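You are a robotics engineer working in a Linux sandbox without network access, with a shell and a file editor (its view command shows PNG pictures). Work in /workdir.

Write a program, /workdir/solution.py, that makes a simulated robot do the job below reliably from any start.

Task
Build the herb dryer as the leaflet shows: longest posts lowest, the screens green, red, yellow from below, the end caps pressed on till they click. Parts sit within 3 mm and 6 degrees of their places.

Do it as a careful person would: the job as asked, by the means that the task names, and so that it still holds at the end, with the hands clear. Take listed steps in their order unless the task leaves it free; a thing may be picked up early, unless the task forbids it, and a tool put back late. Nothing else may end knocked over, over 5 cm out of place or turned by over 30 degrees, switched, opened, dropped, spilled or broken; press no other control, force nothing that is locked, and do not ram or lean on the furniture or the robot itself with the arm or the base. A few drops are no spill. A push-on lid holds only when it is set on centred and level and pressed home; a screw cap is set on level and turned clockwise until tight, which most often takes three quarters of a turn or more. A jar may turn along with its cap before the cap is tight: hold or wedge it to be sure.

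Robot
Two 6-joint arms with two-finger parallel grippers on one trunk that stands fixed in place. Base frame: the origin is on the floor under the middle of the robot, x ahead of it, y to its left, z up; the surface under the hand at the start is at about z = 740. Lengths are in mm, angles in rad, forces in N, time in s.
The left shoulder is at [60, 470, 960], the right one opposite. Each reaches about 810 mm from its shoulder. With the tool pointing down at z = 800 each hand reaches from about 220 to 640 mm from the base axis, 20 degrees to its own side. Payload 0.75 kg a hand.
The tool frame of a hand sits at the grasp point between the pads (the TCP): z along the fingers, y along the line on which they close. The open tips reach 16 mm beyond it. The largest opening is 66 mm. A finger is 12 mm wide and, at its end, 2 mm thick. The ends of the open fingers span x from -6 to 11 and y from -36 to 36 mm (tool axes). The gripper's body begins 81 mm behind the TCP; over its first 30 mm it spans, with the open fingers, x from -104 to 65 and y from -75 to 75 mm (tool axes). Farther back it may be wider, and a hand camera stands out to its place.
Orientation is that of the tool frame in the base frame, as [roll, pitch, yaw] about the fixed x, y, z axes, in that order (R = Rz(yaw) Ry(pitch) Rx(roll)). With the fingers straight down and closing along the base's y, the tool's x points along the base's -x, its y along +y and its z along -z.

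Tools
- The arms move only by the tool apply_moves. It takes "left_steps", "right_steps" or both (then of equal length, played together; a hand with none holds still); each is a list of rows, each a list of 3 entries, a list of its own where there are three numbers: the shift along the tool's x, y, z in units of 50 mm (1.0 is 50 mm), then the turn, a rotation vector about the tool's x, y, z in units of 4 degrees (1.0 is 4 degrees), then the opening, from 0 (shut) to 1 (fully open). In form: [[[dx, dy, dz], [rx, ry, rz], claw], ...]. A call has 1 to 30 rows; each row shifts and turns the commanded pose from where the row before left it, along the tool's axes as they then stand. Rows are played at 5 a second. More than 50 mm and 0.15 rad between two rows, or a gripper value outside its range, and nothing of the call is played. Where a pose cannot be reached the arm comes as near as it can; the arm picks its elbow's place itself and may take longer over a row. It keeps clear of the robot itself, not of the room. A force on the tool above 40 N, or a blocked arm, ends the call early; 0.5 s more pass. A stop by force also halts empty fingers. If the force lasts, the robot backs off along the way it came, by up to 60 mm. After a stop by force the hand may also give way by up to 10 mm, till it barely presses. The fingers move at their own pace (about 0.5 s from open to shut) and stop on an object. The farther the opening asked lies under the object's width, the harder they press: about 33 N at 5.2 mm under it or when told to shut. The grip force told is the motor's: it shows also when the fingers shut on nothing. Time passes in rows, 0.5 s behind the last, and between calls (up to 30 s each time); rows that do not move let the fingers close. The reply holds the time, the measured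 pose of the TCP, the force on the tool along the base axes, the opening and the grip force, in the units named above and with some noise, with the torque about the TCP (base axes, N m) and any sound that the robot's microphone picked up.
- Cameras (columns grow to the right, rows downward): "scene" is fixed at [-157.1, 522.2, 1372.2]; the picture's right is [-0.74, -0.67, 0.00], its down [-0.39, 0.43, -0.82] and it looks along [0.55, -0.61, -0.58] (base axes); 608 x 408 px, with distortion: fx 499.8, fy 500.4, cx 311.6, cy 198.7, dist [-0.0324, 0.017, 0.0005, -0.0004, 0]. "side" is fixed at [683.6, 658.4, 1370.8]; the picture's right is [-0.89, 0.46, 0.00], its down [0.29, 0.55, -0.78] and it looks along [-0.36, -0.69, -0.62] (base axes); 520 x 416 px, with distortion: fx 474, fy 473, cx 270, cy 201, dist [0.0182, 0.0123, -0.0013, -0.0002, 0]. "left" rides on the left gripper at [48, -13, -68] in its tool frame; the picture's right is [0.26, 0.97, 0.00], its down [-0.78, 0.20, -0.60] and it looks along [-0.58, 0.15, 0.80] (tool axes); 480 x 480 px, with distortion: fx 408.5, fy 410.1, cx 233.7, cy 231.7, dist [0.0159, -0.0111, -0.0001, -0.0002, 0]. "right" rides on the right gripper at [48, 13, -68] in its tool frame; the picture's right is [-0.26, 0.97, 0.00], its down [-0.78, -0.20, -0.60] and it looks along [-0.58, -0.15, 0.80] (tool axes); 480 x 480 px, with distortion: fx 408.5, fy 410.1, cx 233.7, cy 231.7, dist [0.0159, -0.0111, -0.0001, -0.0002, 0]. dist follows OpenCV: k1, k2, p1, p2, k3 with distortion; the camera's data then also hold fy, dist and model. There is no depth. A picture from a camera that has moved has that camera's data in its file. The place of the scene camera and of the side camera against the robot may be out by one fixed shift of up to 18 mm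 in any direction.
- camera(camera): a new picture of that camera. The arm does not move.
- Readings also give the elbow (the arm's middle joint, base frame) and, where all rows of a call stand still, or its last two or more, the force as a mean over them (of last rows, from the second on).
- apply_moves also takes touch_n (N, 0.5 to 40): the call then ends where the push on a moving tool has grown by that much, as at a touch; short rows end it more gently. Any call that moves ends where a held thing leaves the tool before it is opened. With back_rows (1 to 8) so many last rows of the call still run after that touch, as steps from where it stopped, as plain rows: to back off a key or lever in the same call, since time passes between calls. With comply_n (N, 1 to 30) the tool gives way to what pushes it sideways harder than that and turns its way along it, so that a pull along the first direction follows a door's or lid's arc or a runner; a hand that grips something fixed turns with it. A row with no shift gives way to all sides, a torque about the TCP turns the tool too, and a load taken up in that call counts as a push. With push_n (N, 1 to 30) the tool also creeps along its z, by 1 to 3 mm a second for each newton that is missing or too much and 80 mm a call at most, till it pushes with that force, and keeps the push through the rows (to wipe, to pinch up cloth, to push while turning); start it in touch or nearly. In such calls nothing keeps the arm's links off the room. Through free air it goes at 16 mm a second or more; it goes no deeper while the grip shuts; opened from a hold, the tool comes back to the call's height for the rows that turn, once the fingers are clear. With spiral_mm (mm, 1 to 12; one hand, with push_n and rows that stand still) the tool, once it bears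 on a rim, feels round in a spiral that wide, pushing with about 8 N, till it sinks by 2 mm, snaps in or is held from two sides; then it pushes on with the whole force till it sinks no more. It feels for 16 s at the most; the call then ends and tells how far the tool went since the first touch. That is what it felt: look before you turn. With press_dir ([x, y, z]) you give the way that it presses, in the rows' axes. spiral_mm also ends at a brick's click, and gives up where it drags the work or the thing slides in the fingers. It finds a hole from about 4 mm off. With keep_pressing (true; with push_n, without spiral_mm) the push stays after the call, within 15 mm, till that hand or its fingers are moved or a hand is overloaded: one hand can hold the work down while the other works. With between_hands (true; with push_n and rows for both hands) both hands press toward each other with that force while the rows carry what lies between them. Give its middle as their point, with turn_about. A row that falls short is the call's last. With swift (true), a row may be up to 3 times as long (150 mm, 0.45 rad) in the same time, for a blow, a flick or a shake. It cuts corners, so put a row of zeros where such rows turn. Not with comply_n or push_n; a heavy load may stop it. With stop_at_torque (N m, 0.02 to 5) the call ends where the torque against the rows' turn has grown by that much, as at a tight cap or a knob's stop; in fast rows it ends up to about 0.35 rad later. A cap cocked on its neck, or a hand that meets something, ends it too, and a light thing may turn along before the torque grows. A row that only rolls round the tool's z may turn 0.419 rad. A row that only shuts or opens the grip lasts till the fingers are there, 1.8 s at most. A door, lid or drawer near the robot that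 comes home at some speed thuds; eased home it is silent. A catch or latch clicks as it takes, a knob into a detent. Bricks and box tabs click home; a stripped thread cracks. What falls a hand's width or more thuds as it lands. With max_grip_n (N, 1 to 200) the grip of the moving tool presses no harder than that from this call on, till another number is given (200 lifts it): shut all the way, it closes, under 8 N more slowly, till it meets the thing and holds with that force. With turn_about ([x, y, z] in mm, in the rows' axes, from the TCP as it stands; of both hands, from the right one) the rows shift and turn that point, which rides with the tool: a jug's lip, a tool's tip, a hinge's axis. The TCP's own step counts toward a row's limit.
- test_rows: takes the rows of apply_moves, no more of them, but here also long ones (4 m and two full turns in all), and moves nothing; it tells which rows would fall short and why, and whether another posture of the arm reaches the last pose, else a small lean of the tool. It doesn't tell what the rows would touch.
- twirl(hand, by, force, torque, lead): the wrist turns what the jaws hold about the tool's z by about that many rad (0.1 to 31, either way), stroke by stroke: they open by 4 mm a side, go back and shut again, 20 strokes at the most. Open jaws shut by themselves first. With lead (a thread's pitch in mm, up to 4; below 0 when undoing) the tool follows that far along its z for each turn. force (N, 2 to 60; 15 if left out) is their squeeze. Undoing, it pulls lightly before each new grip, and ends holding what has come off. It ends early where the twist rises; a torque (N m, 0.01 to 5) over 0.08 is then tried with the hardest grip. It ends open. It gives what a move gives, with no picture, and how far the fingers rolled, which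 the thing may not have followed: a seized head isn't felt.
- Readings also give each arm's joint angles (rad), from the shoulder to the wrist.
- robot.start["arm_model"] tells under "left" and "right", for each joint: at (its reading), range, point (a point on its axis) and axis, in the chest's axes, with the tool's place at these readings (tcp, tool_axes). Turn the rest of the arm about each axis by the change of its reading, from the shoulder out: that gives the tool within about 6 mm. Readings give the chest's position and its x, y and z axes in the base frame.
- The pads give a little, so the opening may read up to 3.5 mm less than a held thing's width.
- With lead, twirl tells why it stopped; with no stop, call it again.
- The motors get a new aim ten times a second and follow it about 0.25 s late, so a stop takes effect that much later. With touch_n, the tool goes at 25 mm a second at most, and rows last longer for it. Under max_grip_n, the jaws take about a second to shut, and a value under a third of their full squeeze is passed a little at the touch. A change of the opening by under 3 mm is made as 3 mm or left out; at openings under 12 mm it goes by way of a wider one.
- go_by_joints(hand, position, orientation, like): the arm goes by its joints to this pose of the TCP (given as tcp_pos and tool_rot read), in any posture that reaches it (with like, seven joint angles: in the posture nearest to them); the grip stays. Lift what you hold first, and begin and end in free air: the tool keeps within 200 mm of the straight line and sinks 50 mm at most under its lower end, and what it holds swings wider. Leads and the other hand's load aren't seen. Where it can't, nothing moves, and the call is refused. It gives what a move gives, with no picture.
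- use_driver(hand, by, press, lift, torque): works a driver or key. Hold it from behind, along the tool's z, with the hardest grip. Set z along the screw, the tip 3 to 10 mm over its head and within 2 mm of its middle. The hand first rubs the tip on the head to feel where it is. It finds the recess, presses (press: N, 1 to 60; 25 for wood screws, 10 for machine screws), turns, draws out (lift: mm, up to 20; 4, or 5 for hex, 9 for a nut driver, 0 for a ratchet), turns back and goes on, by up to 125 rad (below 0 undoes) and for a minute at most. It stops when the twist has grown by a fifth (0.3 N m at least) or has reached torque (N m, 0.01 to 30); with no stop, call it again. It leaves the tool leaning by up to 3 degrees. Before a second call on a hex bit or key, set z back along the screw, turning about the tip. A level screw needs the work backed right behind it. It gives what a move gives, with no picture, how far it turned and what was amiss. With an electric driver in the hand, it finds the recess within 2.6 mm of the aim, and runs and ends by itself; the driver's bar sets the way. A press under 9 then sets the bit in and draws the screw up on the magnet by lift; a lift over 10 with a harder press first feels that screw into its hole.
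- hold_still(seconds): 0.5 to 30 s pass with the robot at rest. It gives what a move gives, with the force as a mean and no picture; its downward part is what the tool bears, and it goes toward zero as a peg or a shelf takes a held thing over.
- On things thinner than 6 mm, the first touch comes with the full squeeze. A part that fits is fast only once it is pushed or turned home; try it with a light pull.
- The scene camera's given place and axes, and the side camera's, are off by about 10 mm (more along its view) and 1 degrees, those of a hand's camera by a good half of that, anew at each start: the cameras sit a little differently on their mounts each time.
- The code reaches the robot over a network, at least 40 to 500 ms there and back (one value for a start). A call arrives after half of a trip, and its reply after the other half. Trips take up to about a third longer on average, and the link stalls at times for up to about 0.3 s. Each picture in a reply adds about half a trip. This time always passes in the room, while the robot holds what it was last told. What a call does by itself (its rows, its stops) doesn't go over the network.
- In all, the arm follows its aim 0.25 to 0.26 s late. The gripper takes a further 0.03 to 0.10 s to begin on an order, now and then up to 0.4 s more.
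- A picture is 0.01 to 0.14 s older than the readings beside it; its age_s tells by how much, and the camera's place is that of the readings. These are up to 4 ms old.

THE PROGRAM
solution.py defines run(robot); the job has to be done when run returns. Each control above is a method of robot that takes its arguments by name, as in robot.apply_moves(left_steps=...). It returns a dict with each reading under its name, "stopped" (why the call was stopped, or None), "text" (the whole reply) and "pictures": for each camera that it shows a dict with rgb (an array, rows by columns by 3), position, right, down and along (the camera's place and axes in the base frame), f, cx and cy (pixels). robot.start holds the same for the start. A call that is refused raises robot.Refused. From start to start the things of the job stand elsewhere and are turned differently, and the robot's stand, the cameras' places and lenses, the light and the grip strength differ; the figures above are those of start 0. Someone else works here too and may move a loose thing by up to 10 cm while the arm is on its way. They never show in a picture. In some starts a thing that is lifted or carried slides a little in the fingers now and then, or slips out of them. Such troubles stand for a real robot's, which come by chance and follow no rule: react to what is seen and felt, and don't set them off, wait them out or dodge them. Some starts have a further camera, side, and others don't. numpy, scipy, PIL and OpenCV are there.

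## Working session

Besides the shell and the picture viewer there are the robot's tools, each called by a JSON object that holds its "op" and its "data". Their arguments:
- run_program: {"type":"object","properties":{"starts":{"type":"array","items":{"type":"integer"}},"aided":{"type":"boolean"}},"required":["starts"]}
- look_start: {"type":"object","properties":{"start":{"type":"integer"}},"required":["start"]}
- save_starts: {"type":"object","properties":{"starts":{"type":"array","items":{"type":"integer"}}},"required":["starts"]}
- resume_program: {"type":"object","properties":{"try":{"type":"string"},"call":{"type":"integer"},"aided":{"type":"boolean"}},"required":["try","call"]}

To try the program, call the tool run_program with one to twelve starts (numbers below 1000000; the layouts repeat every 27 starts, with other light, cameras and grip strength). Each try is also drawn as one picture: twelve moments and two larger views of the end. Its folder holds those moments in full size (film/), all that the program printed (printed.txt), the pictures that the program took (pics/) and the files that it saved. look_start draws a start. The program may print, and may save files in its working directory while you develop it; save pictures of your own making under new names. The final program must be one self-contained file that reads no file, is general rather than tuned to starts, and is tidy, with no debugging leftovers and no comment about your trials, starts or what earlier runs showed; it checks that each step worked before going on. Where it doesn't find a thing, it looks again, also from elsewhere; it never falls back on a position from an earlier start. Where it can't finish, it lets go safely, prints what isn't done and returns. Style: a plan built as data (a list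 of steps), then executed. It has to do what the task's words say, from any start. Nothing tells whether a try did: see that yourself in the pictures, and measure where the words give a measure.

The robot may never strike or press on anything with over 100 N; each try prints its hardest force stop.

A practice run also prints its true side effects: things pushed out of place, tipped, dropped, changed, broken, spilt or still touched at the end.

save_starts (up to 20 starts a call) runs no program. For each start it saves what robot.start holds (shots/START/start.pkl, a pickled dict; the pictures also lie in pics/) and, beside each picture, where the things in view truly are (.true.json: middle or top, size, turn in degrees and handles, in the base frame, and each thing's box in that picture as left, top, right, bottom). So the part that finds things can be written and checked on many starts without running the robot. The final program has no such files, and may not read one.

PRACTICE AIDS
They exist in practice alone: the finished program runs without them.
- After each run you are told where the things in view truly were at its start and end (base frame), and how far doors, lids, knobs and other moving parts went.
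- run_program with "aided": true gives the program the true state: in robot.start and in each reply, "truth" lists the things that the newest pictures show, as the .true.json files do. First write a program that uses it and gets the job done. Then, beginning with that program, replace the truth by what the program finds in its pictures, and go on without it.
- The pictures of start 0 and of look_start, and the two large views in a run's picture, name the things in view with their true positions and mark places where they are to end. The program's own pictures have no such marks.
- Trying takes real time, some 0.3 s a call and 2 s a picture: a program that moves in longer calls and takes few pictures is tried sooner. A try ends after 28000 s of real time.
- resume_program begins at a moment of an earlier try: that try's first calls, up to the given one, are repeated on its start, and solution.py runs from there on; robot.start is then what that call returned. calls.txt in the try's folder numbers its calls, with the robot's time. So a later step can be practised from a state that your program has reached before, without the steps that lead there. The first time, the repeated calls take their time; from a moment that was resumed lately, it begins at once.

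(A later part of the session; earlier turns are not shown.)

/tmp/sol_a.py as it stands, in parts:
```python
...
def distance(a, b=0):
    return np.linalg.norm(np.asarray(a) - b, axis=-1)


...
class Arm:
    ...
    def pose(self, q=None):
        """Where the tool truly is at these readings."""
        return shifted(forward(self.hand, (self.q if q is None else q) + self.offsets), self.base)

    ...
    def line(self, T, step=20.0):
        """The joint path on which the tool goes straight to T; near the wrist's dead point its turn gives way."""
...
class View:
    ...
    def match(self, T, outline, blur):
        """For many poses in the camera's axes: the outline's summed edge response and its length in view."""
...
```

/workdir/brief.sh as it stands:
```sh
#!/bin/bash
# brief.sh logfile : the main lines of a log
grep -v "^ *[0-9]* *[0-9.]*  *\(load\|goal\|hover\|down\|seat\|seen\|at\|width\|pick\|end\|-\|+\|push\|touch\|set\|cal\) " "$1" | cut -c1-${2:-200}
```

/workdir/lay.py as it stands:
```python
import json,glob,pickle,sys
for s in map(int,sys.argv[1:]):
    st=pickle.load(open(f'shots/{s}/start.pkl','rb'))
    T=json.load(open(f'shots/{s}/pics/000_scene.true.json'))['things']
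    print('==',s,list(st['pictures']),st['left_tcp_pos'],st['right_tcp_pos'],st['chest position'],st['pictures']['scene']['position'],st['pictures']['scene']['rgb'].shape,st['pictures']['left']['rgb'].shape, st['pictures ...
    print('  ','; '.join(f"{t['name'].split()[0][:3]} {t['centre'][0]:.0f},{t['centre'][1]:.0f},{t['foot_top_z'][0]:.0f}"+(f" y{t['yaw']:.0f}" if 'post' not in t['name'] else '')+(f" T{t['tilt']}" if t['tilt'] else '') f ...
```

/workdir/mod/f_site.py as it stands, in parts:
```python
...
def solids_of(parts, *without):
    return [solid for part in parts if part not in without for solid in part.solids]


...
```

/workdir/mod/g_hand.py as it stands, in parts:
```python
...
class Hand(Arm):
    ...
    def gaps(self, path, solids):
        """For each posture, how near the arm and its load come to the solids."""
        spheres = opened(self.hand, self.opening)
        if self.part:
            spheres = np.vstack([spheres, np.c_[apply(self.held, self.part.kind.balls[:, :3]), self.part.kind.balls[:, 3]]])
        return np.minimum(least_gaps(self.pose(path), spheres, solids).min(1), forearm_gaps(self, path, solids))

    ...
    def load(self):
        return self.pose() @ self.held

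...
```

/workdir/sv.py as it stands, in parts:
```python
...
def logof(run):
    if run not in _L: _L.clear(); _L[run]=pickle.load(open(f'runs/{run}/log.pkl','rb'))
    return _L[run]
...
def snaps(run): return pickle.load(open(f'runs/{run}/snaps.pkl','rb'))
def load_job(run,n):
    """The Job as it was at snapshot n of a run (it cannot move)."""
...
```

```bash
cd /workdir; ./brief.sh runs/016_start44/log.txt 190 | grep -v " views " | head -120
```

```text
   5    5.4 plate left (480, 0) 511.43 -23.00 [0.  0.  0.8]
  98  116.7 mat 0.91 [  0.    0.    0.  -26.2  -0.4 -20.4]
  98  116.7 dryer 0.82 [ 0.   0.   0.  -0.6  0.6 -0.3]
  98  116.7 guess medium post [ 700.6 -279.1  750. ] [1.  0.2 0. ]
 105  154.5 relay inf
 105  154.5 == long post left cost 5.82 [589.4 106.5 794.6] up [ 0. -0.  1.] to [556.5  47.6 772. ] [0. 0. 1.] tilt 30 [ 0.   0.  51.9] 38.00 [-0.6  0.9  1.   0.1  0.7 -0.1] [-0.7  1.   0.9 
 136  217.2 == long post right cost 5.47 [ 512.2 -203.   793.7] up [-0. -0.  1.] to [558.4 -92.3 772. ] [0. 0. 1.] tilt 20 [ 1.2  0.  51.8] 38.00 [0.5 0.6 1.7 0.  0.5 0. ] [ 0.6  0.8  1.1 -0
 167  260.5 == long post left cost 5.39 [428.1 155.9 794.2] up [0. 0. 1.] to [464.5  46.4 772. ] [0. 0. 1.] tilt 20 [ 1.2  0.  51.8] 38.00 [-0.7  0.5  1.7 -0.   0.5  0.1] [-0.8  0.8  1.2 -0.
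 197  299.3 == long post right cost 5.09 [ 512.2 -151.1  793.7] up [ 0. -0.  1.] to [466.4 -93.6 772. ] [0. 0. 1.] tilt 10 [ 2.4  0.  51.5] 38.00 [0.6 0.7 1.3 0.  0.9 0.2] [0.7 0.7 1.3 0.  0
 226  332.0 == green screen left cost 9.53 [406.4 280.9 769.5] up [-0. -0.  1.] to [511.4 -23.  828. ] [0. 0. 1.] tilt 35 [-51.    7.5  18.2] 30 [-0.3  0.4  2.2 -1.2  0.7 -0.8] [-0.8  0.9  1
 262  372.4 == medium post left cost 6.09 [630.6 154.1 787.4] up [0. 0. 1.] to [556.5  47.6 846. ] [0. 0. 1.] tilt 30 [ 0.   0.  37.9] 38.00 [-0.5  1.   0.9 -0.2  0.7  0.3] [-0.7  0.9  0.8  
 290  418.7 == medium post right cost 5.59 [369.7  95.  786.7] up [-0. -0.  1.] to [558.4 -92.3 846. ] [0. 0. 1.] tilt 20 [ 1.2  0.  37.8] 38.00 [1.1 1.  1.  0.  0.9 0.1] [ 0.6  0.8  1.  -0.
 324  466.7 == medium post left cost 5.81 [ 334.  -123.6  786.6] up [-0. -0.  1.] to [464.5  46.4 846. ] [0. 0. 1.] tilt 30 [ 0.   0.  37.9] 38.00 [-1.1  1.   0.9 -0.1  0.7  0.1] [-0.8  0.6 
 353  506.7 relay 17.62
 353  506.7 == short post right cost 17.62 [ 647.4 -255.1  783.9] up [-0.  0.  1.] to [404.   65.1 751.7] [0. 0. 1.] tilt 70 [-4.4  0.  61.3] 26.00 [ 0.2  0.8  1.7 -0.4 -0.7  0.3] [ 1.   0.8
 359  521.1 TROUBLE the short post is not where it was seen
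 414  582.7 dryer 0.90 [ 0.   0.   0.  -0.3 -0.4  0.6]
 414  582.7 relay 17.72
 414  582.7 == short post right cost 17.72 [ 647.8 -255.3  783.1] up [-0. -0.  1.] to [344.2  49.3 751.8] [0. 0. 1.] tilt 20 [ 1.2  0.  62.8] 26.00 [ 0.3  0.9  1.   0.3  0.9 -0.7] [1.1 0.7 1
 437  627.6 relay 25.06
 437  627.6 == medium post right cost 25.06 [ 701.1 -279.4  749. ] up [1.  0.1 0. ] to [ 403.7 -200.2  761.7] [-1.  0.  0.] tilt 115 [-9.8  0.  22.5] 38.00 [ 0.3  1.   1.  -0.1  0.7 -2.8] [0
 451  656.5 !! go_by_joints None ['heard: thud, thud']
 459  664.9 == medium post right cost 10.15 [ 370.  -198.8  761.7] up [-1.  0.  0.] to [466.4 -93.6 846. ] [0. 0. 1.] tilt 30 [-8.   0.  37.9] 38.00 [ 1.1  0.6  2.3  1.3 -1.  -0.2] [ 0.9  0.
 504  713.9 TROUBLE the medium post does not sit in its place
 560  773.8 dryer 0.52 [-0.  -0.   0.  -0.6  0.2  0.1]
 560  773.8 dryer 0.52 [-0.  -0.   0.  -0.6  0.2  0.1]
 560  773.8 guess medium post [ 462.1 -100.   881.5] [-0. -0.  1.]
 567  799.7 guess medium post [ 545.5 -214.   761.8] [-0.8 -0.6  0. ]
 574  837.9 guess medium post [563.  328.3 771.9] [ 1.  -0.2  0. ]
 582  849.4 guess medium post [ 366.6 -462.4  750. ] [ 0.1 -1.   0. ]
 590  859.8 guess medium post [252.5 -44.8 750. ] [-1.  0.  0.]
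 600  873.2 guess medium post [562.6 340.5 771.9] [-1.   0.2  0. ]
 608  884.9 guess medium post [478.9 -82.5 856. ] [-0.3  1.   0. ]
 616  894.7 guess medium post [716.7 274.7 750. ] [0.3 1.  0. ]
 624  905.5 guess medium post [381.4 229.7 761.8] [ 1.  -0.2  0. ]
 631  915.4 guess medium post [ 348.6 -462.6  750. ] [ 0.1 -1.   0. ]
 692  985.8 guess medium post [ 460.4 -100.3  881.2] [0. 0. 1.]
 699  997.0 guess medium post [475.5 -28.  864.4] [0. 0. 1.]
 706 1006.1 guess medium post [481.1 -97.2 881.5] [ 0. -0.  1.]
 713 1016.0 guess medium post [187.  380.2 750. ] [-1.   0.2  0. ]
 717 1051.3 TROUBLE the left arm finds no way: it found no way there; nothing moved
 772 1117.0 dryer 0.54 [-0.  -0.  -0.  -1.1 -0.9 -0. ]
 772 1117.0 dryer 0.54 [-0.  -0.  -0.  -1.1 -0.9 -0. ]
 772 1117.0 guess green screen [511.4 -23.  837. ] [0. 0. 1.]
 779 1139.4 guess green screen [454.5  95.2 865. ] [0. 0. 1.]
 787 1178.7 guess green screen [450.1  -4.3 865. ] [0. 0. 1.]
 796 1190.0 guess medium post [586.9 -86.4 761.8] [-0.1  1.   0. ]
 803 1199.2 guess medium post [568.6 340.5 772.6] [-1.   0.2  0. ]
 804 1202.3 !! go_by_joints None ['heard: thud']
 811 1210.8 guess medium post [565.7 325.7 772.6] [-1.  -0.2  0. ]
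 818 1219.4 guess medium post [458.  332.6 761.8] [1.  0.2 0. ]
 825 1227.4 guess medium post [ 390.5 -400.3  778.7] [1. 0. 0.]
 833 1238.1 guess medium post [ 266.6 -350.9  750. ] [-0.5 -0.9  0. ]
 893 1309.7 guess green screen [511.4 -23.  837. ] [0. 0. 1.]
 900 1324.2 guess green screen [519.3 -71.2 836.6] [0. 0. 1.]
 907 1361.9 guess medium post [ 498.7 -211.2  761.8] [-0.3  1.   0. ]
 914 1371.2 guess medium post [ 476.8 -432.4  750. ] [0.9 0.4 0. ]
 974 1441.9 guess medium post [ 306.7 -147.2  775. ] [-0.  0.  1.]
 981 1456.0 guess medium post [ 306.9 -175.7  775.5] [-0. -0.  1.]
 988 1465.0 guess green screen [511.4 -23.  837. ] [0. 0. 1.]
 998 1477.2 guess green screen [507.4 -87.3 865. ] [0. 0. 1.]
1005 1516.0 guess green screen [ 508.  -103.6  865. ] [0. 0. 1.]
1012 1525.4 guess medium post [252.   18.1 750. ] [-1.   0.2  0. ]
1022 1539.5 guess medium post [ 251.8 -203.8  750. ] [-1.  0.  0.]
1029 1548.5 guess medium post [ 476.8 -432.4  750. ] [0.9 0.4 0. ]
1036 1557.8 TROUBLE no green screen is to be seen
1091 1618.3 dryer 0.63 [ 0.  -0.   0.  -0.8 -0.  -0.2]
1091 1618.3   gone medium post 0.62 423.17 [ 498.  -212.2  760.8]
1091 1618.3 guess medium post [ 498.  -212.2  760.8] [-0.3  1.  -0. ]
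1098 1639.7 guess green screen [501.5 -99.3 780.6] [0. 0. 1.]
1108 1681.5 guess green screen [495.5 -64.8 780.6] [0. 0. 1.]
1115 1690.1 guess green screen [553.8 -43.9 790. ] [0. 0. 1.]
1122 1699.7 guess long post [ 609.8 -424.3  750. ] [1. 0. 0.]
1129 1709.3 guess long post [ 369.3 -436.3  750. ] [-1.   0.2  0. ]
1136 1717.7 guess long post [567.5 373.6 750. ] [ 0.9 -0.4  0. ]
1144 1728.4 guess long post [ 385.2 -460.2  750. ] [-0.5 -0.9  0. ]
1152 1739.2 guess long post [ 583.9 -467.7  750. ] [-0.7 -0.7  0. ]
1159 1750.4 guess medium post [ 252.1 -227.8  750. ] [-1.  0.  0.]
1166 1759.5 guess medium post [ 486.7 -208.4  781.7] [-0.3  1.   0. ]
1223 1824.6 guess green screen [635.1 -12.  749. ] [0. 0. 1.]
1233 1868.2 guess long post [ 363.3 -436.4  750. ] [-1.   0.2  0. ]
1240 1877.8 guess long post [ 402.1 -420.9  761.8] [-1.   0.2  0. ]
1247 1886.8 guess long post [704.7 287.3 750. ] [-0.1  1.   0. ]
1255 1898.7 guess long post [ 513.1 -390.5  787.4] [-0.1  1.   0. ]
1263 1908.8 guess long post [ 471.1 -425.7  761.8] [-1.  -0.2  0. ]
1270 1919.1 guess medium post [ 486.7 -208.4  781.7] [-0.3  1.   0. ]
1277 1928.2 guess medium post [ 536.5 -214.1  781.5] [-0.8 -0.6  0. ]
1337 1992.2 guess green screen [461.8  -2.8 865. ] [0. 0. 1.]
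1344 2029.1 guess green screen [458.9  95.7 865. ] [0. 0. 1.]
1354 2041.3 guess green screen [445.9  -3.  865. ] [0. 0. 1.]
1361 2051.2 guess long post [ 366.3 -436.4  750. ] [-1.   0.2  0. ]
1368 2061.4 guess long post [ 564.9 -424.9  750. ] [1. 0. 0.]
1375 2069.7 guess long post [ 425.9 -411.3  778.6] [-1.  -0.2  0. ]
1382 2079.7 guess long post [320.7  25.  750. ] [0.5 0.9 0. ]
1392 2091.9 guess long post [ 453.3 -402.5  778.6] [1.  0.2 0. ]
1399 2100.2 guess medium post [ 257.1 -356.7  750. ] [-1.  -0.2  0. ]
1406 2110.2 TROUBLE the right arm finds no way: it found no way there; nothing moved
1461 2173.9 dryer 0.65 [-0.  -0.   0.  -0.2 -0.2 -0.3]
1461 2173.9 guess green screen [498.3 -87.3 780.6] [0. 0. 1.]
1468 2213.1 guess green screen [454.4  98.2 865. ] [0. 0. 1.]
1476 2223.6 guess long post [ 396.5 -400.2  778.2] [1. 0. 0.]
1484 2233.8 guess long post [ 469.  -428.5  761.8] [-0.9 -0.4  0. ]
1491 2244.6 guess long post [ 359.8 -400.4  778.2] [-1.   0.2  0. ]
1498 2252.8 guess long post [ 456.7 -435.5  750. ] [1.  0.2 0. ]
1505 2261.2 guess long post [ 436.  -429.   761.8] [-0.9 -0.4  0. ]
1512 2271.5 guess medium post [ 486.7 -208.4  780.8] [-0.3  1.   0. ]
1519 2280.4 guess medium post [ 393.3 -409.2  778.2] [ 1.  -0.2  0. ]
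1579 2348.8 guess long post [ 369.3 -436.3  750. ] [-1.   0.2  0. ]
1587 2388.1 guess long post [ 582.7 -473.8  750. ] [ 0.3 -1.   0. ]
1594 2397.2 guess long post [666.2 206.8 750. ] [0.5 0.9 0. ]
1602 2407.8 guess long post [ 547.1 -419.1  750. ] [-0.9  0.4  0. ]
1610 2417.8 guess long post [ 459.7 -435.4  750. ] [1.  0.2 0. ]
1617 2426.2 guess medium post [568.5 343.5 772.1] [-1.   0.2  0. ]
1625 2437.2 guess medium post [ 538.3 -232.6  780.6] [-0.9 -0.4  0. ]
1686 2508.0 guess green screen [451.1 342.4 787.4] [0. 0. 1.]
1694 2548.7 guess green screen [499.8 285.7 787.4] [0. 0. 1.]
1701 2558.4 guess green screen [437.7 251.8 760.8] [0. 0. 1.]
1708 2568.5 guess green screen [503.   40.3 863.5] [0. 0. 1.]
1717 2578.4 guess long post [550.9 373.7 750. ] [-0.9 -0.4  0. ]
1725 2589.1 guess long post [ 461.9 -435.6  750. ] [0.9 0.4 0. ]
```

```bash
cd /workdir; cat sv.py see.py lib.py; python lay.py 17 11
```

```text
from lib import *
import lib
NM={'long post':LONG,'medium post':MEDIUM,'short post':SHORT,'green drying screen':GREEN,'red drying screen':RED,'yellow drying screen':YELLOW,'muslin cover':COVER,'end cap':CAP}
_L={}
def logof(run):
    if run not in _L: _L.clear(); _L[run]=pickle.load(open(f'runs/{run}/log.pkl','rb'))
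    return _L[run]
def survey(run,n=0):
    L=logof(run); S,plate,truth,cal=pickle.load(open(f'runs/{run}/survey.pkl','rb')); V=[]
    for i,pose,free,grey in S[n]:
        h,p=list(L[i-1][2]['pictures'].items())[0]; v=View(p); v.pose,v.free,v.grey,v.hand,v.index=pose,free,grey,h,i; V.append(v)
    return V,plate,truth
def crops(V,p,r=45,n=6,size=150,part=None):
    out=[]
    for v in sorted(V,key=lambda v:distance(v.pose[:3,3],p)):
        px=v.project(np.array([p],float))
        if v.shows(px)[0] and len(out)<n:
            w=r*v.focal[0]/distance(v.pose[:3,3],p); s=size/(2*w); M=np.array([[s,0,size/2-s*px[0,0]],[0,s,size/2-s*px[0,1]]])
            im=cv2.warpAffine((255*(np.clip(v.image,0,255)[...,::-1]/255)**0.8).astype(np.uint8),M,(size,size),flags=cv2.INTER_CUBIC)
            if part is not None:
                T=inv(v.pose)@part.pose
                for u in v.pixels(apply(T,part.kind.outline(inv(T)[:3,3]).points)): cv2.circle(im,tuple(np.round(M@[*u,1]).astype(int).tolist()),0,(0,255,0),-1)
            out.append(im)
    return out+[np.zeros((size,size,3),np.uint8)]*(n-len(out))
KN={k.name:k for k in KINDS+(PLATE,)}
def snaps(run): return pickle.load(open(f'runs/{run}/snaps.pkl','rb'))
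def load_job(run,n):
    """The Job as it was at snapshot n of a run (it cannot move)."""
    S=snaps(run)[n]
    class R:
        class Refused(Exception): pass
        start=pickle.load(open('shots/0/start.pkl','rb'))
    job=Job(R(),make_plan()); s=job.site
    def P(x):
        if not x: return None
        p=Part(KN[x[0]],x[1]); p.clicked=x[2]; return p
    s.mat=None if S['mat'] is None else Part(MAT_SLAB,S['mat']); s.dryer=[P(x) for x in S['dryer']]; s.loose=[P(x) for x in S['loose']]
    s.racks,s.room,s.keep_out,s.unsure=S['racks'],None if S['room'] is None else S['room'].astype(np.float32),[Solid(*x) for x in S['keep_out']],S['unsure']
    for h,d in zip(job.hands,S['hands']):
        d=dict(d); h.eye.mount=d.pop('mount'); h.eye.greys=d.pop('greys'); h.part=P(d.pop('part')); g=d.pop('grasp'); h.grasp=g and Grasps(*g); h.__dict__.update(d)
    job.finished={x for x in job.steps if x.kind is None}
    return job
# see.py RUN cols scale idx...   (idx = log index printed in log.txt; suffix r = raw)
from lib import *
run=sys.argv[1]; d=run if run.startswith('/') else f'runs/{run}'
L=pickle.load(open(d+'/log.pkl','rb')); F=pickle.load(open(d+'/fits.pkl','rb')); ims=[]; s=float(sys.argv[3])
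for a in sys.argv[4:]:
    i=int(a.rstrip('r')); j=max(k for k in range(i) if L[k][0]=='camera'); v=View(list(L[j][2]['pictures'].values())[0])
    im=drawfit(v,s,0.75,last=[] if a.endswith('r') else F.get(j+1,[])[-6:]); cv2.putText(im,str(j+1),(3,14),0,.5,(0,255,255),1); ims.append(im)
sheet(ims,int(sys.argv[2]))
# offline helpers
import glob,pickle,json,time,sys
for f in sorted(glob.glob('/workdir/mod/*.py')): exec(compile(open(f).read(),f,'exec'))
np.set_printoptions(precision=2,suppress=True,linewidth=200)
def drawfit(v,s=1.5,gamma=0.7,last=None):
    im=(255*(np.clip(v.image,0,255)[...,::-1]/255)**gamma).astype(np.uint8); im[~v.free]=(im[~v.free]*0.6+[60,0,0]).astype(np.uint8)
    im=cv2.resize(im,None,fx=s,fy=s,interpolation=cv2.INTER_CUBIC)
    for l in (last or ([v.last] if hasattr(v,'last') else [])):
        for p,m,c in zip(*l[:3]): cv2.circle(im,tuple(np.round((p+.5)*s-.5).astype(int).tolist()),1,(0,255,0) if abs(m)<1 and c>2 else (0,0,255),-1)
    return im
def sheet(ims,cols,name='v/a.png'):
    h=max(i.shape[0] for i in ims); w=max(i.shape[1] for i in ims); M=np.zeros(((len(ims)+cols-1)//cols*h,cols*w,3),np.uint8)
    for k,i in enumerate(ims): M[k//cols*h:k//cols*h+i.shape[0],k%cols*w:k%cols*w+i.shape[1]]=i
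    cv2.imwrite(name,M)
Part.upright=property(lambda s:s.pose[2,2]>0.95)
== 17 ['scene', 'right', 'left', 'side'] [321.0, 150.8, 1041.5] [331.9, -121.9, 991.7] [0.1, -0.1, 960.0] [ 696.3  137.2 1741.6] (408, 608, 3) (480, 480, 3) 408.5
   lon 590,88,752; lon 510,-220,752; lon 430,140,752; lon 510,-168,752; gre 410,265,760 y-90; med 698,-299,736 T90; med 371,80,752; med 332,-138,752; med 632,135,752; red 560,-345,760 y-90; sho 644,-274,752; sho 535,159,752; sho 622,-227,752; sho 340,137,752; yel 560,265,760 y-90; mus 410,-345,760 y-90
== 11 ['scene', 'right', 'left', 'side'] [326.6, 137.9, 1026.2] [266.2, -115.4, 1087.5] [-0.1, 0.0, 959.9] [ -70.6 -133.3 2063.3] (408, 608, 3) (480, 480, 3) 408.5
   lon 540,38,752; lon 460,-270,752; lon 380,90,752; lon 460,-218,752; gre 360,215,760 y-90; med 596,-285,752; med 571,100,752; med 508,-251,752; med 641,194,738 T90; red 510,-395,760 y-90; sho 289,-171,752; sho 294,61,752; sho 305,-275,752; sho 648,108,738 T90; yel 510,215,760 y-90; mus 360,-395,760 y-90
```

```bash
cd /workdir; awk '$1>=353 && $1<=505' runs/016_start44/log.txt | grep -v "^ *[0-9]* *[0-9.]*  *\(-\) " | cut -c1-260
```

```text
 353  506.7   end 0.92 98.19 [ 0.4  0.7 -0.  -0.6 -0.2 -0.1]
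 353  506.7 relay 17.62
 353  506.7 == short post right cost 17.62 [ 647.4 -255.1  783.9] up [-0.  0.  1.] to [404.   65.1 751.7] [0. 0. 1.] tilt 70 [-4.4  0.  61.3] 26.00 [ 0.2  0.8  1.7 -0.4 -0.7  0.3] [ 1.   0.8  1.7 -0.1 -0.6  0.1]
 359  521.1 pick 0.00 0.00 [0. 0. 0.]
 359  521.1 TROUBLE the short post is not where it was seen
 401  566.6 views 2 12
 414  582.7 views 3 3
 414  582.7 dryer 0.90 [ 0.   0.   0.  -0.3 -0.4  0.6]
 414  582.7   end 0.87 373.49 [ 0.3 -0.1 -0.2  0.1 -0.3 -0.4]
 414  582.7   end 0.82 437.24 [ 0.3  0.3 -0.6  0.6 -0.4 -0.1]
 414  582.7   end 0.88 345.31 [ 0.4  0.   0.3 -0.  -0.5  0.1]
 414  582.7 relay 17.72
 414  582.7 == short post right cost 17.72 [ 647.8 -255.3  783.1] up [-0. -0.  1.] to [344.2  49.3 751.8] [0. 0. 1.] tilt 20 [ 1.2  0.  62.8] 26.00 [ 0.3  0.9  1.   0.3  0.9 -0.7] [1.1 0.7 1.3 0.  0.7 0.1]
 418  603.6 pick 0.93 38.67 [ 0.2 -1.3  0.2]
 421  607.7 at [ 0.5 -0.3  0. ]
 424  612.0 width 6.60
 426  613.3 load 1 0.85 79.73 [-0.7  1.6  0.2] [-1.2 -0.6  1.2]
 431  620.1 load 1 0.83 79.75 [ 0.4 -1.  -0.2] [ 1.8  0.4 -0.5]
 434  623.9   set [ 0.6 -0.1 -0.2  2.3  1.9  0.7] [2.5 3.1 3.7]
 435  624.7   set [ 0.5  0.  -0.1  2.1  1.4  0.7] [2.  3.  7.9]
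 437  627.6 relay 25.06
 437  627.6 == medium post right cost 25.06 [ 701.1 -279.4  749. ] up [1.  0.1 0. ] to [ 403.7 -200.2  761.7] [-1.  0.  0.] tilt 115 [-9.8  0.  22.5] 38.00 [ 0.3  1.   1.  -0.1  0.7 -2.8] [0.6 0.7 1.5 0.3 1.2 0.5]
 442  642.1 pick 0.98 129.19 [ 0.9 -0.7  1.7]
 444  645.0 at [ 0.2 -0.2 -0.4]
 447  649.4 width 18.90
 449  650.6 load 1 0.87 116.42 [-0.  -0.1 -0.1] [-0.7  0.1 -0.1]
 451  656.5 !! go_by_joints None ['heard: thud, thud']
 453  657.7 load 1 0.92 115.24 [-0.2 -1.   0.3] [-2.6  0.4  2.3]
 456  661.2   set [ 0.1 -0.4 -0.2  1.6  1.8  2. ] [1.8 0.2 2.5]
 457  661.9   set [ 0.  -0.4 -0.1  1.2  1.4  0.9] [ 2.9  1.9 10.8]
 459  664.9 == medium post right cost 10.15 [ 370.  -198.8  761.7] up [-1.  0.  0.] to [466.4 -93.6 846. ] [0. 0. 1.] tilt 30 [-8.   0.  37.9] 38.00 [ 1.1  0.6  2.3  1.3 -1.  -0.2] [ 0.9  0.7  1.2 -0.5  1.2 -1.5]
 466  675.3 pick 1.00 25.49 [ 1.1 -0.8  0. ]
 469  679.0 at [-0.2 -0.6  0.1]
 472  683.3 width 18.90
 474  684.6 load 3 0.63 43.92 [0.6 0.3 0.3] [-1.3 -0.1  1.1]
 483  695.5 load 2 0.81 48.93 [-1.  -0.3 -0.6] [ 1.1  1.  -1.2]
 483  695.5 goal 0.82 71.15 [-1.6 -1.5 -5.8] [-0.1  0.4  0.2]
 485  697.4 hover 0 [ 0.1 -0.2  1.3  0.1  0.6 15.5]
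 486  698.2   down [ 0.1 -0.7  2.8  0.9  0.2 11.1] [5.4 7.6 0.9]
 487  699.0   down [ 0.4 -1.5  4.5  2.9  1.  10.9] [5.  6.6 4.9]
 490  701.5 load 1 0.77 44.41 [ 0.6 -0.2  0.3] [-0.5 -0.1  0.8]
 490  701.5 goal 0.60 62.48 [-5.1  1.1 -2.1] [0.2 0.1 0.2]
 492  703.3 hover 1 [-0.3  0.5  0.3 -0.5 -0.3 13.5]
 493  704.0   down [-0.6 -0.4 -1.4  0.2 -2.4  7.4] [0.8 1.4 2.4]
 494  704.8   down [-0.2 -0.9 -1.1  1.6  0.3  6.6] [-0.7 -1.9  5.7]
 495  705.5   down [-0.4 -0.7 -0.8  1.7  0.3  6.5] [-5.9 -7.4  6.9]
 498  708.2   seat [ 0.7 -0.6  3.5  1.5  0.9  6.2] [4.4 4.7 9. ]
 500  709.5 load 1 0.79 46.67 [ 0.2 -0.3  0.1] [ 0.5  0.  -0.8]
 500  709.5 goal 0.43 45.64 [ 0.3  4.6 -2.8] [ 0.1  0.1 -0. ]
 500  709.5   seen [ 1.1 -0.4  0.  -3.6  2.1  5.1]
 504  713.9   end 0.45 59.41 [ 0.2 -1.2 -0.   3.  -6.6 -0.3]
 504  713.9 TROUBLE the medium post does not sit in its place
```

```bash
cd /workdir; cat > t30.py <<'E'
from sv import *
run=sys.argv[1]; L=logof(run)
for i in range(int(sys.argv[2]),int(sys.argv[3])):
    n,k,r=L[i]
    h=k.get('hand') or k.get('camera') or ('left' if 'left_steps' in k else 'right')
    print(i+1,n,h,r.get('time'),r.get(h+'_tcp_pos'),r.get(h+'_joint angles'),r.get(h+'_contact_force'),r.get('heard'),r['stopped'], len(k.get(h+'_steps',[])))
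    if len(sys.argv)>4 and n=='camera':
        for t in r.get('truth',[]): print('      ',t['name'],t['centre'],t['tilt'])
E
python t30.py 016_start44 446 454 1; cat runs/016_start44/calls.txt | sed -n 449,453p | cut -c1-300
```

```text
447 apply_moves right 649.4 [686.5, -299.9, 796.4] [0.286, 0.984, 0.0, 0.922, -0.098, 0.808, -2.808] [-2.2, -0.4, -4.3] None None 5
448 hold_still right 650.6 [687.8, -299.4, 799.5] [0.286, 0.981, 0.0, 0.922, -0.096, 0.806, -2.817] [6.3, 2.9, -3.1] None None 0
449 camera right None None None None None None 0
       long post [556.0, 30.0, 814.0] 0
       long post [556.0, -110.0, 814.0] 0
       long post [464.0, 30.0, 814.0] 0
       long post [464.0, -110.0, 814.0] 0
       green drying screen [511.0, -40.0, 837.0] 0
       medium post [698.0, -297.0, 787.0] 90
       medium post [557.0, -110.0, 881.0] 0
       medium post [464.0, 30.0, 881.0] 0
       medium post [556.0, 30.0, 881.0] 0
       red drying screen [560.0, -345.0, 769.0] 0
       short post [346.0, 35.0, 784.0] 0
       short post [535.0, 159.0, 784.0] 0
       short post [622.0, -227.0, 784.0] 0
       short post [340.0, 137.0, 784.0] 0
       yellow drying screen [560.0, 265.0, 769.0] 0
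       muslin cover [410.0, -345.0, 773.0] 0
450 apply_moves right 652.8 [658.5, -308.7, 1013.6] [0.284, 0.496, 0.0, 1.166, -0.096, 0.799, -2.819] [10.4, 3.5, 2.3] None None 7
451 go_by_joints right 656.5 [376.4, -212.0, 799.3] [0.559, 0.681, 0.0, 1.524, 0.267, 1.328, 0.494] [7.0, 4.4, -2.7] thud, thud None 0
452 hold_still right 657.7 [376.2, -212.0, 799.3] [0.559, 0.679, 0.0, 1.524, 0.269, 1.328, 0.494] [6.1, 3.6, -2.6] None None 0
453 camera right None None None None None None 0
       long post [554.0, 28.0, 815.0] 4
       long post [555.0, -117.0, 815.0] 10
       long post [464.0, 30.0, 814.0] 0
       long post [463.0, -117.0, 815.0] 10
       green drying screen [508.0, -52.0, 851.0] 11
       medium post [366.0, -215.0, 787.0] 89
       medium post [544.0, -232.0, 762.0] 90
       medium post [481.0, -87.0, 849.0] 100
       medium post [585.0, -105.0, 762.0] 90
       red drying screen [560.0, -345.0, 769.0] 0
       short post [346.0, 35.0, 784.0] 0
       short post [535.0, 159.0, 784.0] 0
       short post [622.0, -227.0, 784.0] 0
       short post [340.0, 137.0, 784.0] 0
       yellow drying screen [560.0, 265.0, 769.0] 0
       muslin cover [410.0, -345.0, 773.0] 0
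454 apply_moves right 659.0 [377.9, -212.7, 784.3] [0.555, 0.712, 0.0, 1.522, 0.269, 1.297, 0.496] [-6.5, -3.3, 1.4] None None 3
449 650.7 s camera
450 652.8 s apply_moves
451 656.5 s go_by_joints
452 657.7 s hold_still
453 657.8 s camera
```

```bash
cd /workdir; cat > t31.py <<'E'
from sv import *
run='016_start44'; L=logof(run); S=snaps(run)
for i,s in enumerate(S[:22]): print(i,s['call'],s['why'])
n=[i for i,s in enumerate(S) if s['call']==459][0]
job=load_job(run,n); h=job.hands[1]; site=job.site
def Q(i): return np.delete(L[i-1][2]['right_joint angles'],2)
a,b=Q(450),Q(451)
print(L[450][1]); print(L[450][2]['text'])
h.opening=19
solids=solids_of(site.dryer)
for t in np.linspace(0,1,11):
    q=a+(b-a)*t
    print('%.1f'%t,h.pose(q)[:3,3],[round(h.gaps(np.array([np.r_[q[:5],r]]),solids)[0]) for r in np.linspace(-3.05,3.05,13)], round(q[5],1))
E
python t31.py; ls runs/016_start44/film | head -20
```

```text
0 0 before find_plate None
1 5 before calibrate None
2 56 before survey None
3 105 before gather None
4 105 before fit long post
5 136 before fit long post
6 167 before fit long post
7 197 before fit long post
8 226 before fit green screen
9 262 before fit medium post
10 290 before fit medium post
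11 324 before fit medium post
12 353 before fit medium post
13 359 after Trouble('the short post is not where it was seen')
14 359 before survey None
15 414 before fit medium post
16 437 before fit medium post
17 459 before fit medium post
18 504 after Trouble('the medium post does not sit in its place')
19 504 before survey None
20 717 after Trouble('the left arm finds no way: it found no way there; nothing moved')
21 717 before survey None
{'hand': 'right', 'position': [381.1744322120232, -209.03810679798053, 816.2358821043215], 'orientation': [3.1116394979490747, -0.42607256102832736, 3.09023962936816], 'like': [0.5562835675162234, 0.6364995285976585, 0.0, 1.5279303483054658, 0.271769057869894, 1.3261921570362072, 0.5012363676876185]}
time: 656.5
left_tcp_pos: [328.5, 421.1, 1070.6]
left_tool_rot: [3.138, 0.014, 2.843]
left_contact_force: [1.0, -0.8, -0.1]
left_torque: [-0.01, 0.03, -0.01]
left_grip_width: 66.0
left_grip_force: 0.0
left_joint angles: [0.182, -0.293, 0.0, 1.845, -0.002, 1.576, -0.119]
left_elbow: [30.9, 475.0, 1263.8]
right_tcp_pos: [376.4, -212.0, 799.3]
right_tool_rot: [3.138, -0.457, 3.089]
right_contact_force: [7.0, 4.4, -2.7]
right_torque: [-0.09, 0.1, 0.06]
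right_grip_width: 18.9
right_grip_force: 12.3
right_joint angles: [0.559, 0.681, 0.0, 1.524, 0.267, 1.328, 0.494]
right_elbow: [259.2, -345.8, 1156.1]
chest position: [0.1, -0.2, 959.9]
chest axes: [[1.0, 0.0, 0.0], [0.0, 1.0, 0.0], [0.0, 0.0, 1.0]]
heard: thud, thud
0.0 [ 663.07 -289.72 1011.31] [25, 25, 25, 25, 25, 25, 25, 25, 25, 25, 25, 25, 25] -2.8
0.1 [ 642.4  -274.08  978.66] [25, 25, 25, 25, 25, 25, 25, 25, 25, 25, 25, 25, 25] -2.5
0.2 [ 619.09 -259.7   948.15] [25, 25, 25, 25, 25, 25, 25, 25, 25, 25, 25, 25, 25] -2.2
0.3 [ 593.47 -246.73  920.  ] [25, 25, 25, 25, 25, 25, 25, 25, 25, 25, 25, 25, 25] -1.8
0.4 [ 565.86 -235.27  894.36] [25, 25, 25, 25, 25, 25, 25, 25, 25, 25, 25, 25, 25] -1.5
0.5 [ 536.63 -225.41  871.35] [25, 25, 25, 25, 25, 25, 25, 25, 25, 25, 25, 25, 25] -1.2
0.6 [ 506.15 -217.19  851.08] [25, 25, 25, 25, 25, 25, 25, 25, 25, 25, 25, 25, 25] -0.8
0.7 [ 474.79 -210.59  833.61] [25, 25, 25, 25, 25, 25, 25, 25, 25, 25, 25, 25, 25] -0.5
0.8 [ 442.92 -205.6   818.94] [25, 25, 25, 25, 25, 25, 25, 25, 25, 25, 25, 25, 25] -0.2
0.9 [ 410.9  -202.15  807.08] [25, 25, 25, 25, 25, 25, 25, 25, 25, 25, 25, 25, 25] 0.2
1.0 [ 379.08 -200.15  797.96] [25, 25, 25, 25, 21, 7, 23, 25, 25, 25, 25, 25, 25] 0.5
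00_0s.png
01_72s.png
02_283s.png
03_541s.png
04_929s.png
05_1300s.png
06_1979s.png
07_2738s.png
08_3462s.png
09_4040s.png
10_4979s.png
11_5570s.png
```

```bash
cd /workdir; cat > t32.py <<'E'
from sv import *
rows=[]
for run in ['016_start44','016_start29','016_start33','016_start38','016_start41']:
    L=logof(run); last=None
    for i,(n,k,r) in enumerate(L):
        if 'time' not in r: continue
        if n=='go_by_joints' and last is not None and L[i-1][0]!='camera':
            h=k['hand']; a=np.delete(last[h+'_joint angles'],2); b=np.delete(r[h+'_joint angles'],2)
            d=distance(np.array(r[h+'_tcp_pos']),last[h+'_tcp_pos'])
            rows.append((int(run[-2:]),i+1,r['time']-last['time'],d,*np.abs(b-a),L[i-1][0]=='go_by_joints'))
        last=r
rows=np.array(rows,float); np.save('cache/gbj.npy',rows); print(len(rows))
E
python t32.py; python - <<'E'
import numpy as np, matplotlib
matplotlib.use('Agg')
import matplotlib.pyplot as plt
R=np.load('/workdir/cache/gbj.npy')
fig,ax=plt.subplots(1,2,figsize=(12,6))
m=R[:,4:10].max(1)
ax[0].scatter(m,R[:,2],s=5,c=R[:,4:10].argmax(1),cmap='tab10'); ax[0].set_ylim(0,12)
k=(R[:,0]==44)&(R[:,1]==451); ax[0].scatter(m[k],R[k,2],s=80,facecolors='none',edgecolors='r')
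ax[1].scatter(R[:,3],R[:,2],s=5); ax[1].set_ylim(0,12)
plt.savefig('/workdir/v/a.png',dpi=80)
E
```

```text
822Traceback (most recent call last):
  File "<stdin>", line 1, in <module>
ModuleNotFoundError: No module named 'matplotlib'
```

```bash
cd /workdir; cat > plot.py <<'E'
import numpy as np, cv2
COL=[(0,0,255),(0,160,0),(255,0,0),(0,160,200),(200,0,200),(0,0,0),(128,128,128)]
def scatter(x,y,c=None,xl=None,yl=None,size=(620,500),mark=None):
    x,y=np.asarray(x,float),np.asarray(y,float); xl=xl or (x.min(),x.max()); yl=yl or (y.min(),y.max()); W,H=size
    im=np.full((H,W,3),255,np.uint8); P=lambda a,b:(int(45+(a-xl[0])/(xl[1]-xl[0])*(W-55)),int(H-25-(b-yl[0])/(yl[1]-yl[0])*(H-35)))
    for t in np.linspace(*xl,6): cv2.line(im,P(t,yl[0]),P(t,yl[1]),(225,)*3); cv2.putText(im,'%.3g'%t,(P(t,0)[0]-14,H-8),0,.4,(0,0,0))
    for t in np.linspace(*yl,6): cv2.line(im,P(xl[0],t),P(xl[1],t),(225,)*3); cv2.putText(im,'%.3g'%t,(2,P(0,t)[1]+4),0,.4,(0,0,0))
    for i in range(len(x)):
        cv2.circle(im,P(x[i],y[i]),2,COL[int(c[i])%7] if c is not None else (0,0,0),-1)
        if mark is not None and mark[i]: cv2.circle(im,P(x[i],y[i]),8,(0,0,255),1)
    return im
E
python - <<'E'
import numpy as np,cv2
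from plot import *
R=np.load('/workdir/cache/gbj.npy')
m=R[:,4:10].max(1);k=(R[:,0]==44)&(R[:,1]==451)
cv2.imwrite('v/a.png',np.hstack([scatter(m,R[:,2],R[:,4:10].argmax(1),(0,5),(0,10),mark=k),scatter(R[:,3],R[:,2],R[:,4:10].argmax(1),(0,800),(0,10),mark=k)]))
E
```

```text
(no output)
```

View /workdir/v/a.png

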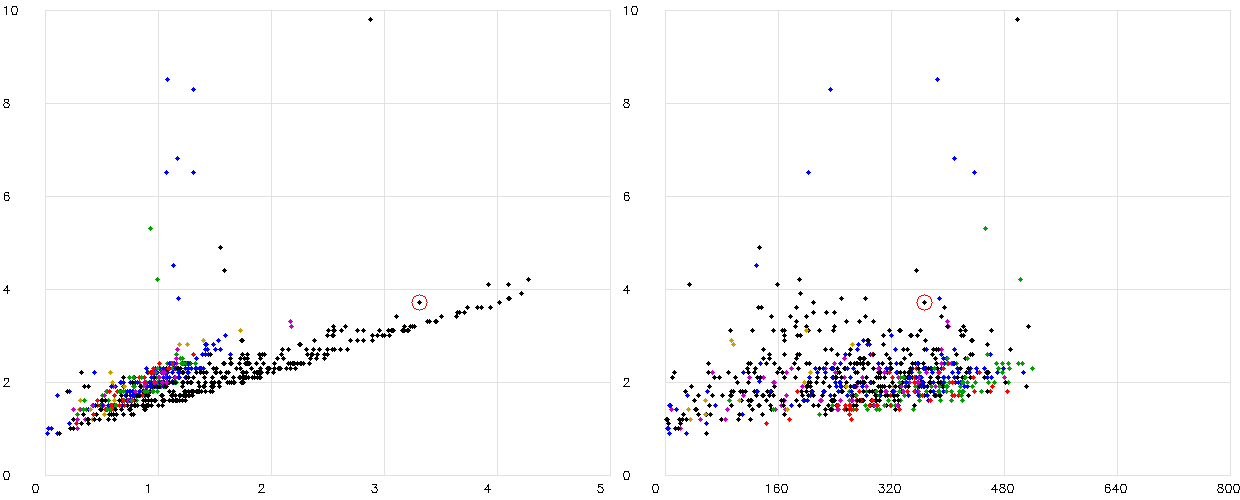

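```bash
cd /workdir; cat > t33.py <<'E'
from sv import *
R=np.load('cache/gbj.npy'); d=R[:,4:10]
best=None
from scipy.optimize import least_squares
f=lambda x:x[0]+np.max(np.c_[d*x[1:7],R[:,3]*x[7]],1)-R[:,2]
x=least_squares(f,[0.9,1,1,1,1,1,.7,.002],loss='cauchy',f_scale=.1).x; print(x); e=-f(x); print(np.percentile(e,[5,50,90,95,98]))
for j in np.flatnonzero(e>0.42):
    run='016_start%d'%R[j,0]; L=logof(run); i=int(R[j,1])-1; k=L[i][1]; h=k['hand']; r=L[i][2]; p=L[i-1][2]
    print(int(R[j,0]),i+1,h,'+%.1f'%e[j],np.round(p[h+'_tcp_pos']),np.round(r[h+'_tcp_pos']),np.delete(p[h+'_joint angles'],2),np.delete(r[h+'_joint angles'],2),round(r[h+'_grip_width']),L[i-1][0][:2])
E
python t33.py | cut -c1-200
```

```text
[0.83 1.11 1.13 1.13 1.36 1.23 0.73 0.  ]
[-0.12  0.01  0.35  0.41  0.78]
44 438 right +6.9 [343.  34. 856.] [ 637. -314. 1058.] [1.05 0.66 1.31 0.02 0.81 0.06] [ 0.29  0.4   1.17 -0.09  0.89 -2.83] 26 ap
44 451 right +0.5 [ 658. -309. 1014.] [ 376. -212.  799.] [ 0.28  0.5   1.17 -0.1   0.8  -2.82] [0.56 0.68 1.52 0.27 1.33 0.49] 19 ap
29 607 left +0.4 [364. 165. 826.] [ 331.  420. 1071.] [ 0.78  0.47  1.72  0.02  0.96 -0.79] [ 0.18 -0.28  1.83  0.    1.59 -0.12] 30 ap
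29 715 right +6.0 [ 552.  -65. 1036.] [ 340. -150.  982.] [0.68 0.66 0.76 0.02 1.14 0.  ] [ 0.84 -0.09  2.08  0.05  0.51 -0.06] 0 ap
29 756 right +4.2 [ 561. -201. 1032.] [ 375. -257.  976.] [ 0.48  0.65  0.71  0.02  1.55 -0.02] [ 0.44 -0.09  2.02  0.39  0.91 -1.31] 0 ap
29 798 right +2.4 [ 465.  -58. 1030.] [350. -91. 980.] [ 0.79  0.73  0.58  0.03  1.61 -0.07] [ 0.93  0.15  1.72 -0.04  0.83  0.24] 0 ap
33 378 right +2.2 [387.  10. 814.] [ 332. -420. 1072.] [ 0.87  0.71  1.44  0.55  0.61 -1.03] [ 0.18 -0.28  1.83 -0.    1.58 -0.12] 38 ap
33 469 left +0.6 [394.   8. 857.] [474. -24. 884.] [0.87 0.7  1.24 0.28 0.96 2.3 ] [0.86 0.69 1.29 0.07 0.43 1.22] 19 ap
33 691 right +0.6 [ 460. -289.  963.] [ 494.  -99. 1035.] [ 0.66  0.    2.27  1.49 -0.53 -1.16] [ 0.74  0.2   1.83  0.91 -0.1  -0.63] 11 ap
33 759 left +4.5 [ 604.   82. 1032.] [ 330.  421. 1069.] [ 0.6   0.7   0.76  0.08  0.96 -0.11] [ 0.18 -0.28  1.84 -0.    1.58 -0.12] 0 ap
33 817 right +3.4 [ 605.  -64. 1022.] [ 329. -420. 1067.] [ 0.62  0.66  0.94  0.09  0.7  -0.17] [ 0.18 -0.28  1.84 -0.    1.59 -0.11] 0 ap
33 861 left +1.6 [ 515.   79. 1030.] [ 331.  420. 1069.] [ 0.71  0.7   0.65 -0.01  1.44  0.02] [ 0.18 -0.27  1.83 -0.    1.58 -0.12] 0 ap
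38 117 right +0.9 [ 328. -421. 1072.] [ 247. -414.  995.] [ 0.18 -0.3   1.84 -0.    1.58 -0.12] [ 0.29 -0.53  2.29  0.    1.38 -0.42] 66 ap
38 118 right +0.7 [ 247. -414.  995.] [ 205. -418.  951.] [ 0.29 -0.53  2.29  0.    1.38 -0.42] [ 0.34 -0.65  2.5   0.    1.29 -0.58] 66 go
38 119 right +0.7 [ 205. -418.  951.] [ 184. -422.  928.] [ 0.34 -0.65  2.5   0.    1.29 -0.58] [ 0.36 -0.71  2.62  0.01  1.24 -0.66] 66 go
38 141 right +0.5 [ 331. -421. 1072.] [ 324. -542.  986.] [ 0.18 -0.28  1.83 -0.    1.59 -0.12] [-0.27 -0.24  2.08  0.01  1.31 -1.91] 66 ap
38 163 right +0.4 [266. -10. 988.] [ 324. -395.  900.] [1.14 0.77 0.64 0.03 1.95 1.41] [ 0.28 -0.12  2.27  0.    0.99 -1.24] 66 ap
38 229 left +1.1 [133. 357. 896.] [136. 371. 896.] [ 1.21 -0.8   2.78 -0.16  1.01  0.69] [ 1.12 -0.87  2.81 -0.14  1.04  0.36] 66 go
38 343 right +0.5 [ 408. -394.  900.] [ 329. -490.  898.] [ 0.23  0.13  1.97 -0.03  1.05  1.84] [-0.07 -0.13  2.29 -0.01  0.98 -0.67] 66 ap
38 365 right +0.4 [ 330. -420. 1076.] [ 555. -540.  986.] [ 0.18 -0.29  1.83  0.    1.59 -0.11] [-0.14  0.53  1.05  0.01  1.57 -1.7 ] 66 ap
38 615 left +0.4 [ 324.  421. 1071.] [574.  99. 863.] [ 0.18 -0.29  1.84  0.    1.6  -0.12] [ 0.62  0.87  0.89 -0.    1.01  0.11] 30 go
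38 706 left +0.4 [ 329.  420. 1069.] [ 188.   42. 1021.] [ 0.18 -0.28  1.84  0.    1.59 -0.12] [1.2  0.02 1.76 0.23 0.92 0.76] 66 ap
38 723 right +0.4 [ 328. -422. 1074.] [ 554. -541.  983.] [ 0.18 -0.3   1.84 -0.    1.59 -0.12] [-0.14  0.54  1.05  0.01  1.58 -1.7 ] 66 ap
38 878 left +0.4 [334. 114. 836.] [ 374.  -82. 1172.] [0.74 0.9  1.06 0.41 1.78 0.48] [1.05 0.35 1.08 0.02 0.61 0.01] 19 ap
38 961 right +0.4 [ 332. -420. 1072.] [ 555. -540.  985.] [ 0.18 -0.29  1.83  0.    1.57 -0.12] [-0.14  0.54  1.04  0.01  1.59 -1.7 ] 66 ap
38 1041 left +0.5 [ 330.  420. 1072.] [ 352.  -21. 1070.] [ 0.18 -0.29  1.83  0.    1.58 -0.12] [0.95 0.48 0.93 0.24 1.3  0.74] 66 ap
38 1118 right +0.8 [316. -94. 930.] [297. -89. 870.] [ 1.12  0.44  1.43 -0.34  1.38 -0.03] [ 1.22  0.58  1.47 -0.5   1.36 -0.41] 66 go
38 1119 right +0.8 [297. -89. 870.] [287. -88. 842.] [ 1.22  0.58  1.47 -0.5   1.36 -0.41] [ 1.28  0.65  1.48 -0.58  1.36 -0.61] 66 go
38 1398 right +0.8 [316. -40. 950.] [296. -61. 878.] [ 1.22  0.54  1.24 -0.49  1.42  0.58] [ 1.28  0.62  1.39 -0.58  1.38 -0.11] 66 go
38 1399 right +0.8 [296. -61. 878.] [286. -75. 845.] [ 1.28  0.62  1.39 -0.58  1.38 -0.11] [ 1.3   0.66  1.46 -0.62  1.35 -0.46] 66 go
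38 1463 right +0.5 [272. -84. 818.] [ 329. -420. 1069.] [ 1.42  0.87  1.4  -0.87  1.59  2.43] [ 0.18 -0.28  1.83  0.    1.59 -0.12] 38 ho
41 389 left +2.0 [309.  96. 816.] [270. 162. 925.] [ 1.11  0.77  1.29 -0.3   1.47 -0.47] [ 0.68 -0.07  2.37  1.2   0.63  1.09] 38 ap
41 767 left +6.4 [ 506.   78. 1030.] [ 330.  419. 1070.] [ 0.73  0.64  0.75 -0.04  1.39  0.09] [ 0.18 -0.28  1.83  0.    1.58 -0.12] 0 ap
41 874 right +4.6 [ 502.  -51. 1038.] [ 328. -421. 1069.] [0.76 0.68 0.67 0.   1.38 0.08] [ 0.18 -0.28  1.84 -0.01  1.59 -0.12] 0 ap
41 917 left +2.3 [ 408.   74. 1026.] [ 330.  419. 1068.] [ 0.86  0.65  0.7  -0.03  1.76 -1.71] [ 0.19 -0.28  1.84  0.    1.58 -0.12] 0 ap
```

```bash
cd /workdir; cat > t34.py <<'E'
from sv import *
import re,collections
C=collections.Counter(); ex={}
for run in ['016_start38','016_start44','016_start50','016_start41']:
    L=logof(run)
    for i,(n,k,r) in enumerate(L):
        for l in r['text'].split('\n'):
            if re.match(r'(time|left_|right_|chest)',l) : continue
            key=re.sub(r'[-\d.]+','#',l)[:150]; C[key]+=1; ex.setdefault(key,[]).append((run[-2:],i+1,l[:330]))
for k,c in C.most_common(30): print(c,ex[k][0], [e[:2] for e in ex[k][1:8]] if c<60 else '')
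print([k for k in L[5][2].keys()])
E
python t34.py | cut -c1-520
```

```text
1682 ('38', 5, 'taken') 
1151 ('38', 33, "right joints allow a turn about the tool's z of: [3.142, -2.793]") 
669 ('38', 2, "left joints allow a turn about the tool's z of: [3.84, -2.094]") 
8 ('50', 852, 'heard: snap') [('50', 895), ('50', 937), ('50', 977), ('41', 764), ('41', 871), ('41', 914), ('41', 960)]
6 ('38', 936, "right hand out of reach, approached as far as the arm can: row 2 (row 2: the arm would meet the robot's body; short by 4.0 mm and 0.0 rad)") [('38', 996), ('38', 1284), ('38', 1344), ('38', 1460), ('38', 1519)]
4 ('38', 664, "left hand out of reach, approached as far as the arm can: row 1 (row 1: the arm would meet the robot's body; short by 5.0 mm and 0.017 rad)") [('38', 792), ('38', 793), ('38', 1059)]
2 ('38', 666, 'the left wrist leant on something, up to 6 N') [('38', 667)]
1 ('44', 451, 'heard: thud, thud') []
1 ('44', 804, 'heard: thud') []
['stopped', 'text', 'time', 'left_tcp_pos', 'left_tool_rot', 'left_contact_force', 'left_mean force', 'left_torque', 'left_grip_width', 'left_grip_force', 'left_joint angles', 'left_elbow', 'right_tcp_pos', 'right_tool_rot', 'right_contact_force', 'right_mean force', 'right_torque', 'right_grip_width', 'right_grip_force', 'right_joint angles', 'right_elbow', "left joints allow a turn about the tool's z of", 'chest position', 'chest axes', 'truth', 'pictures']
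```

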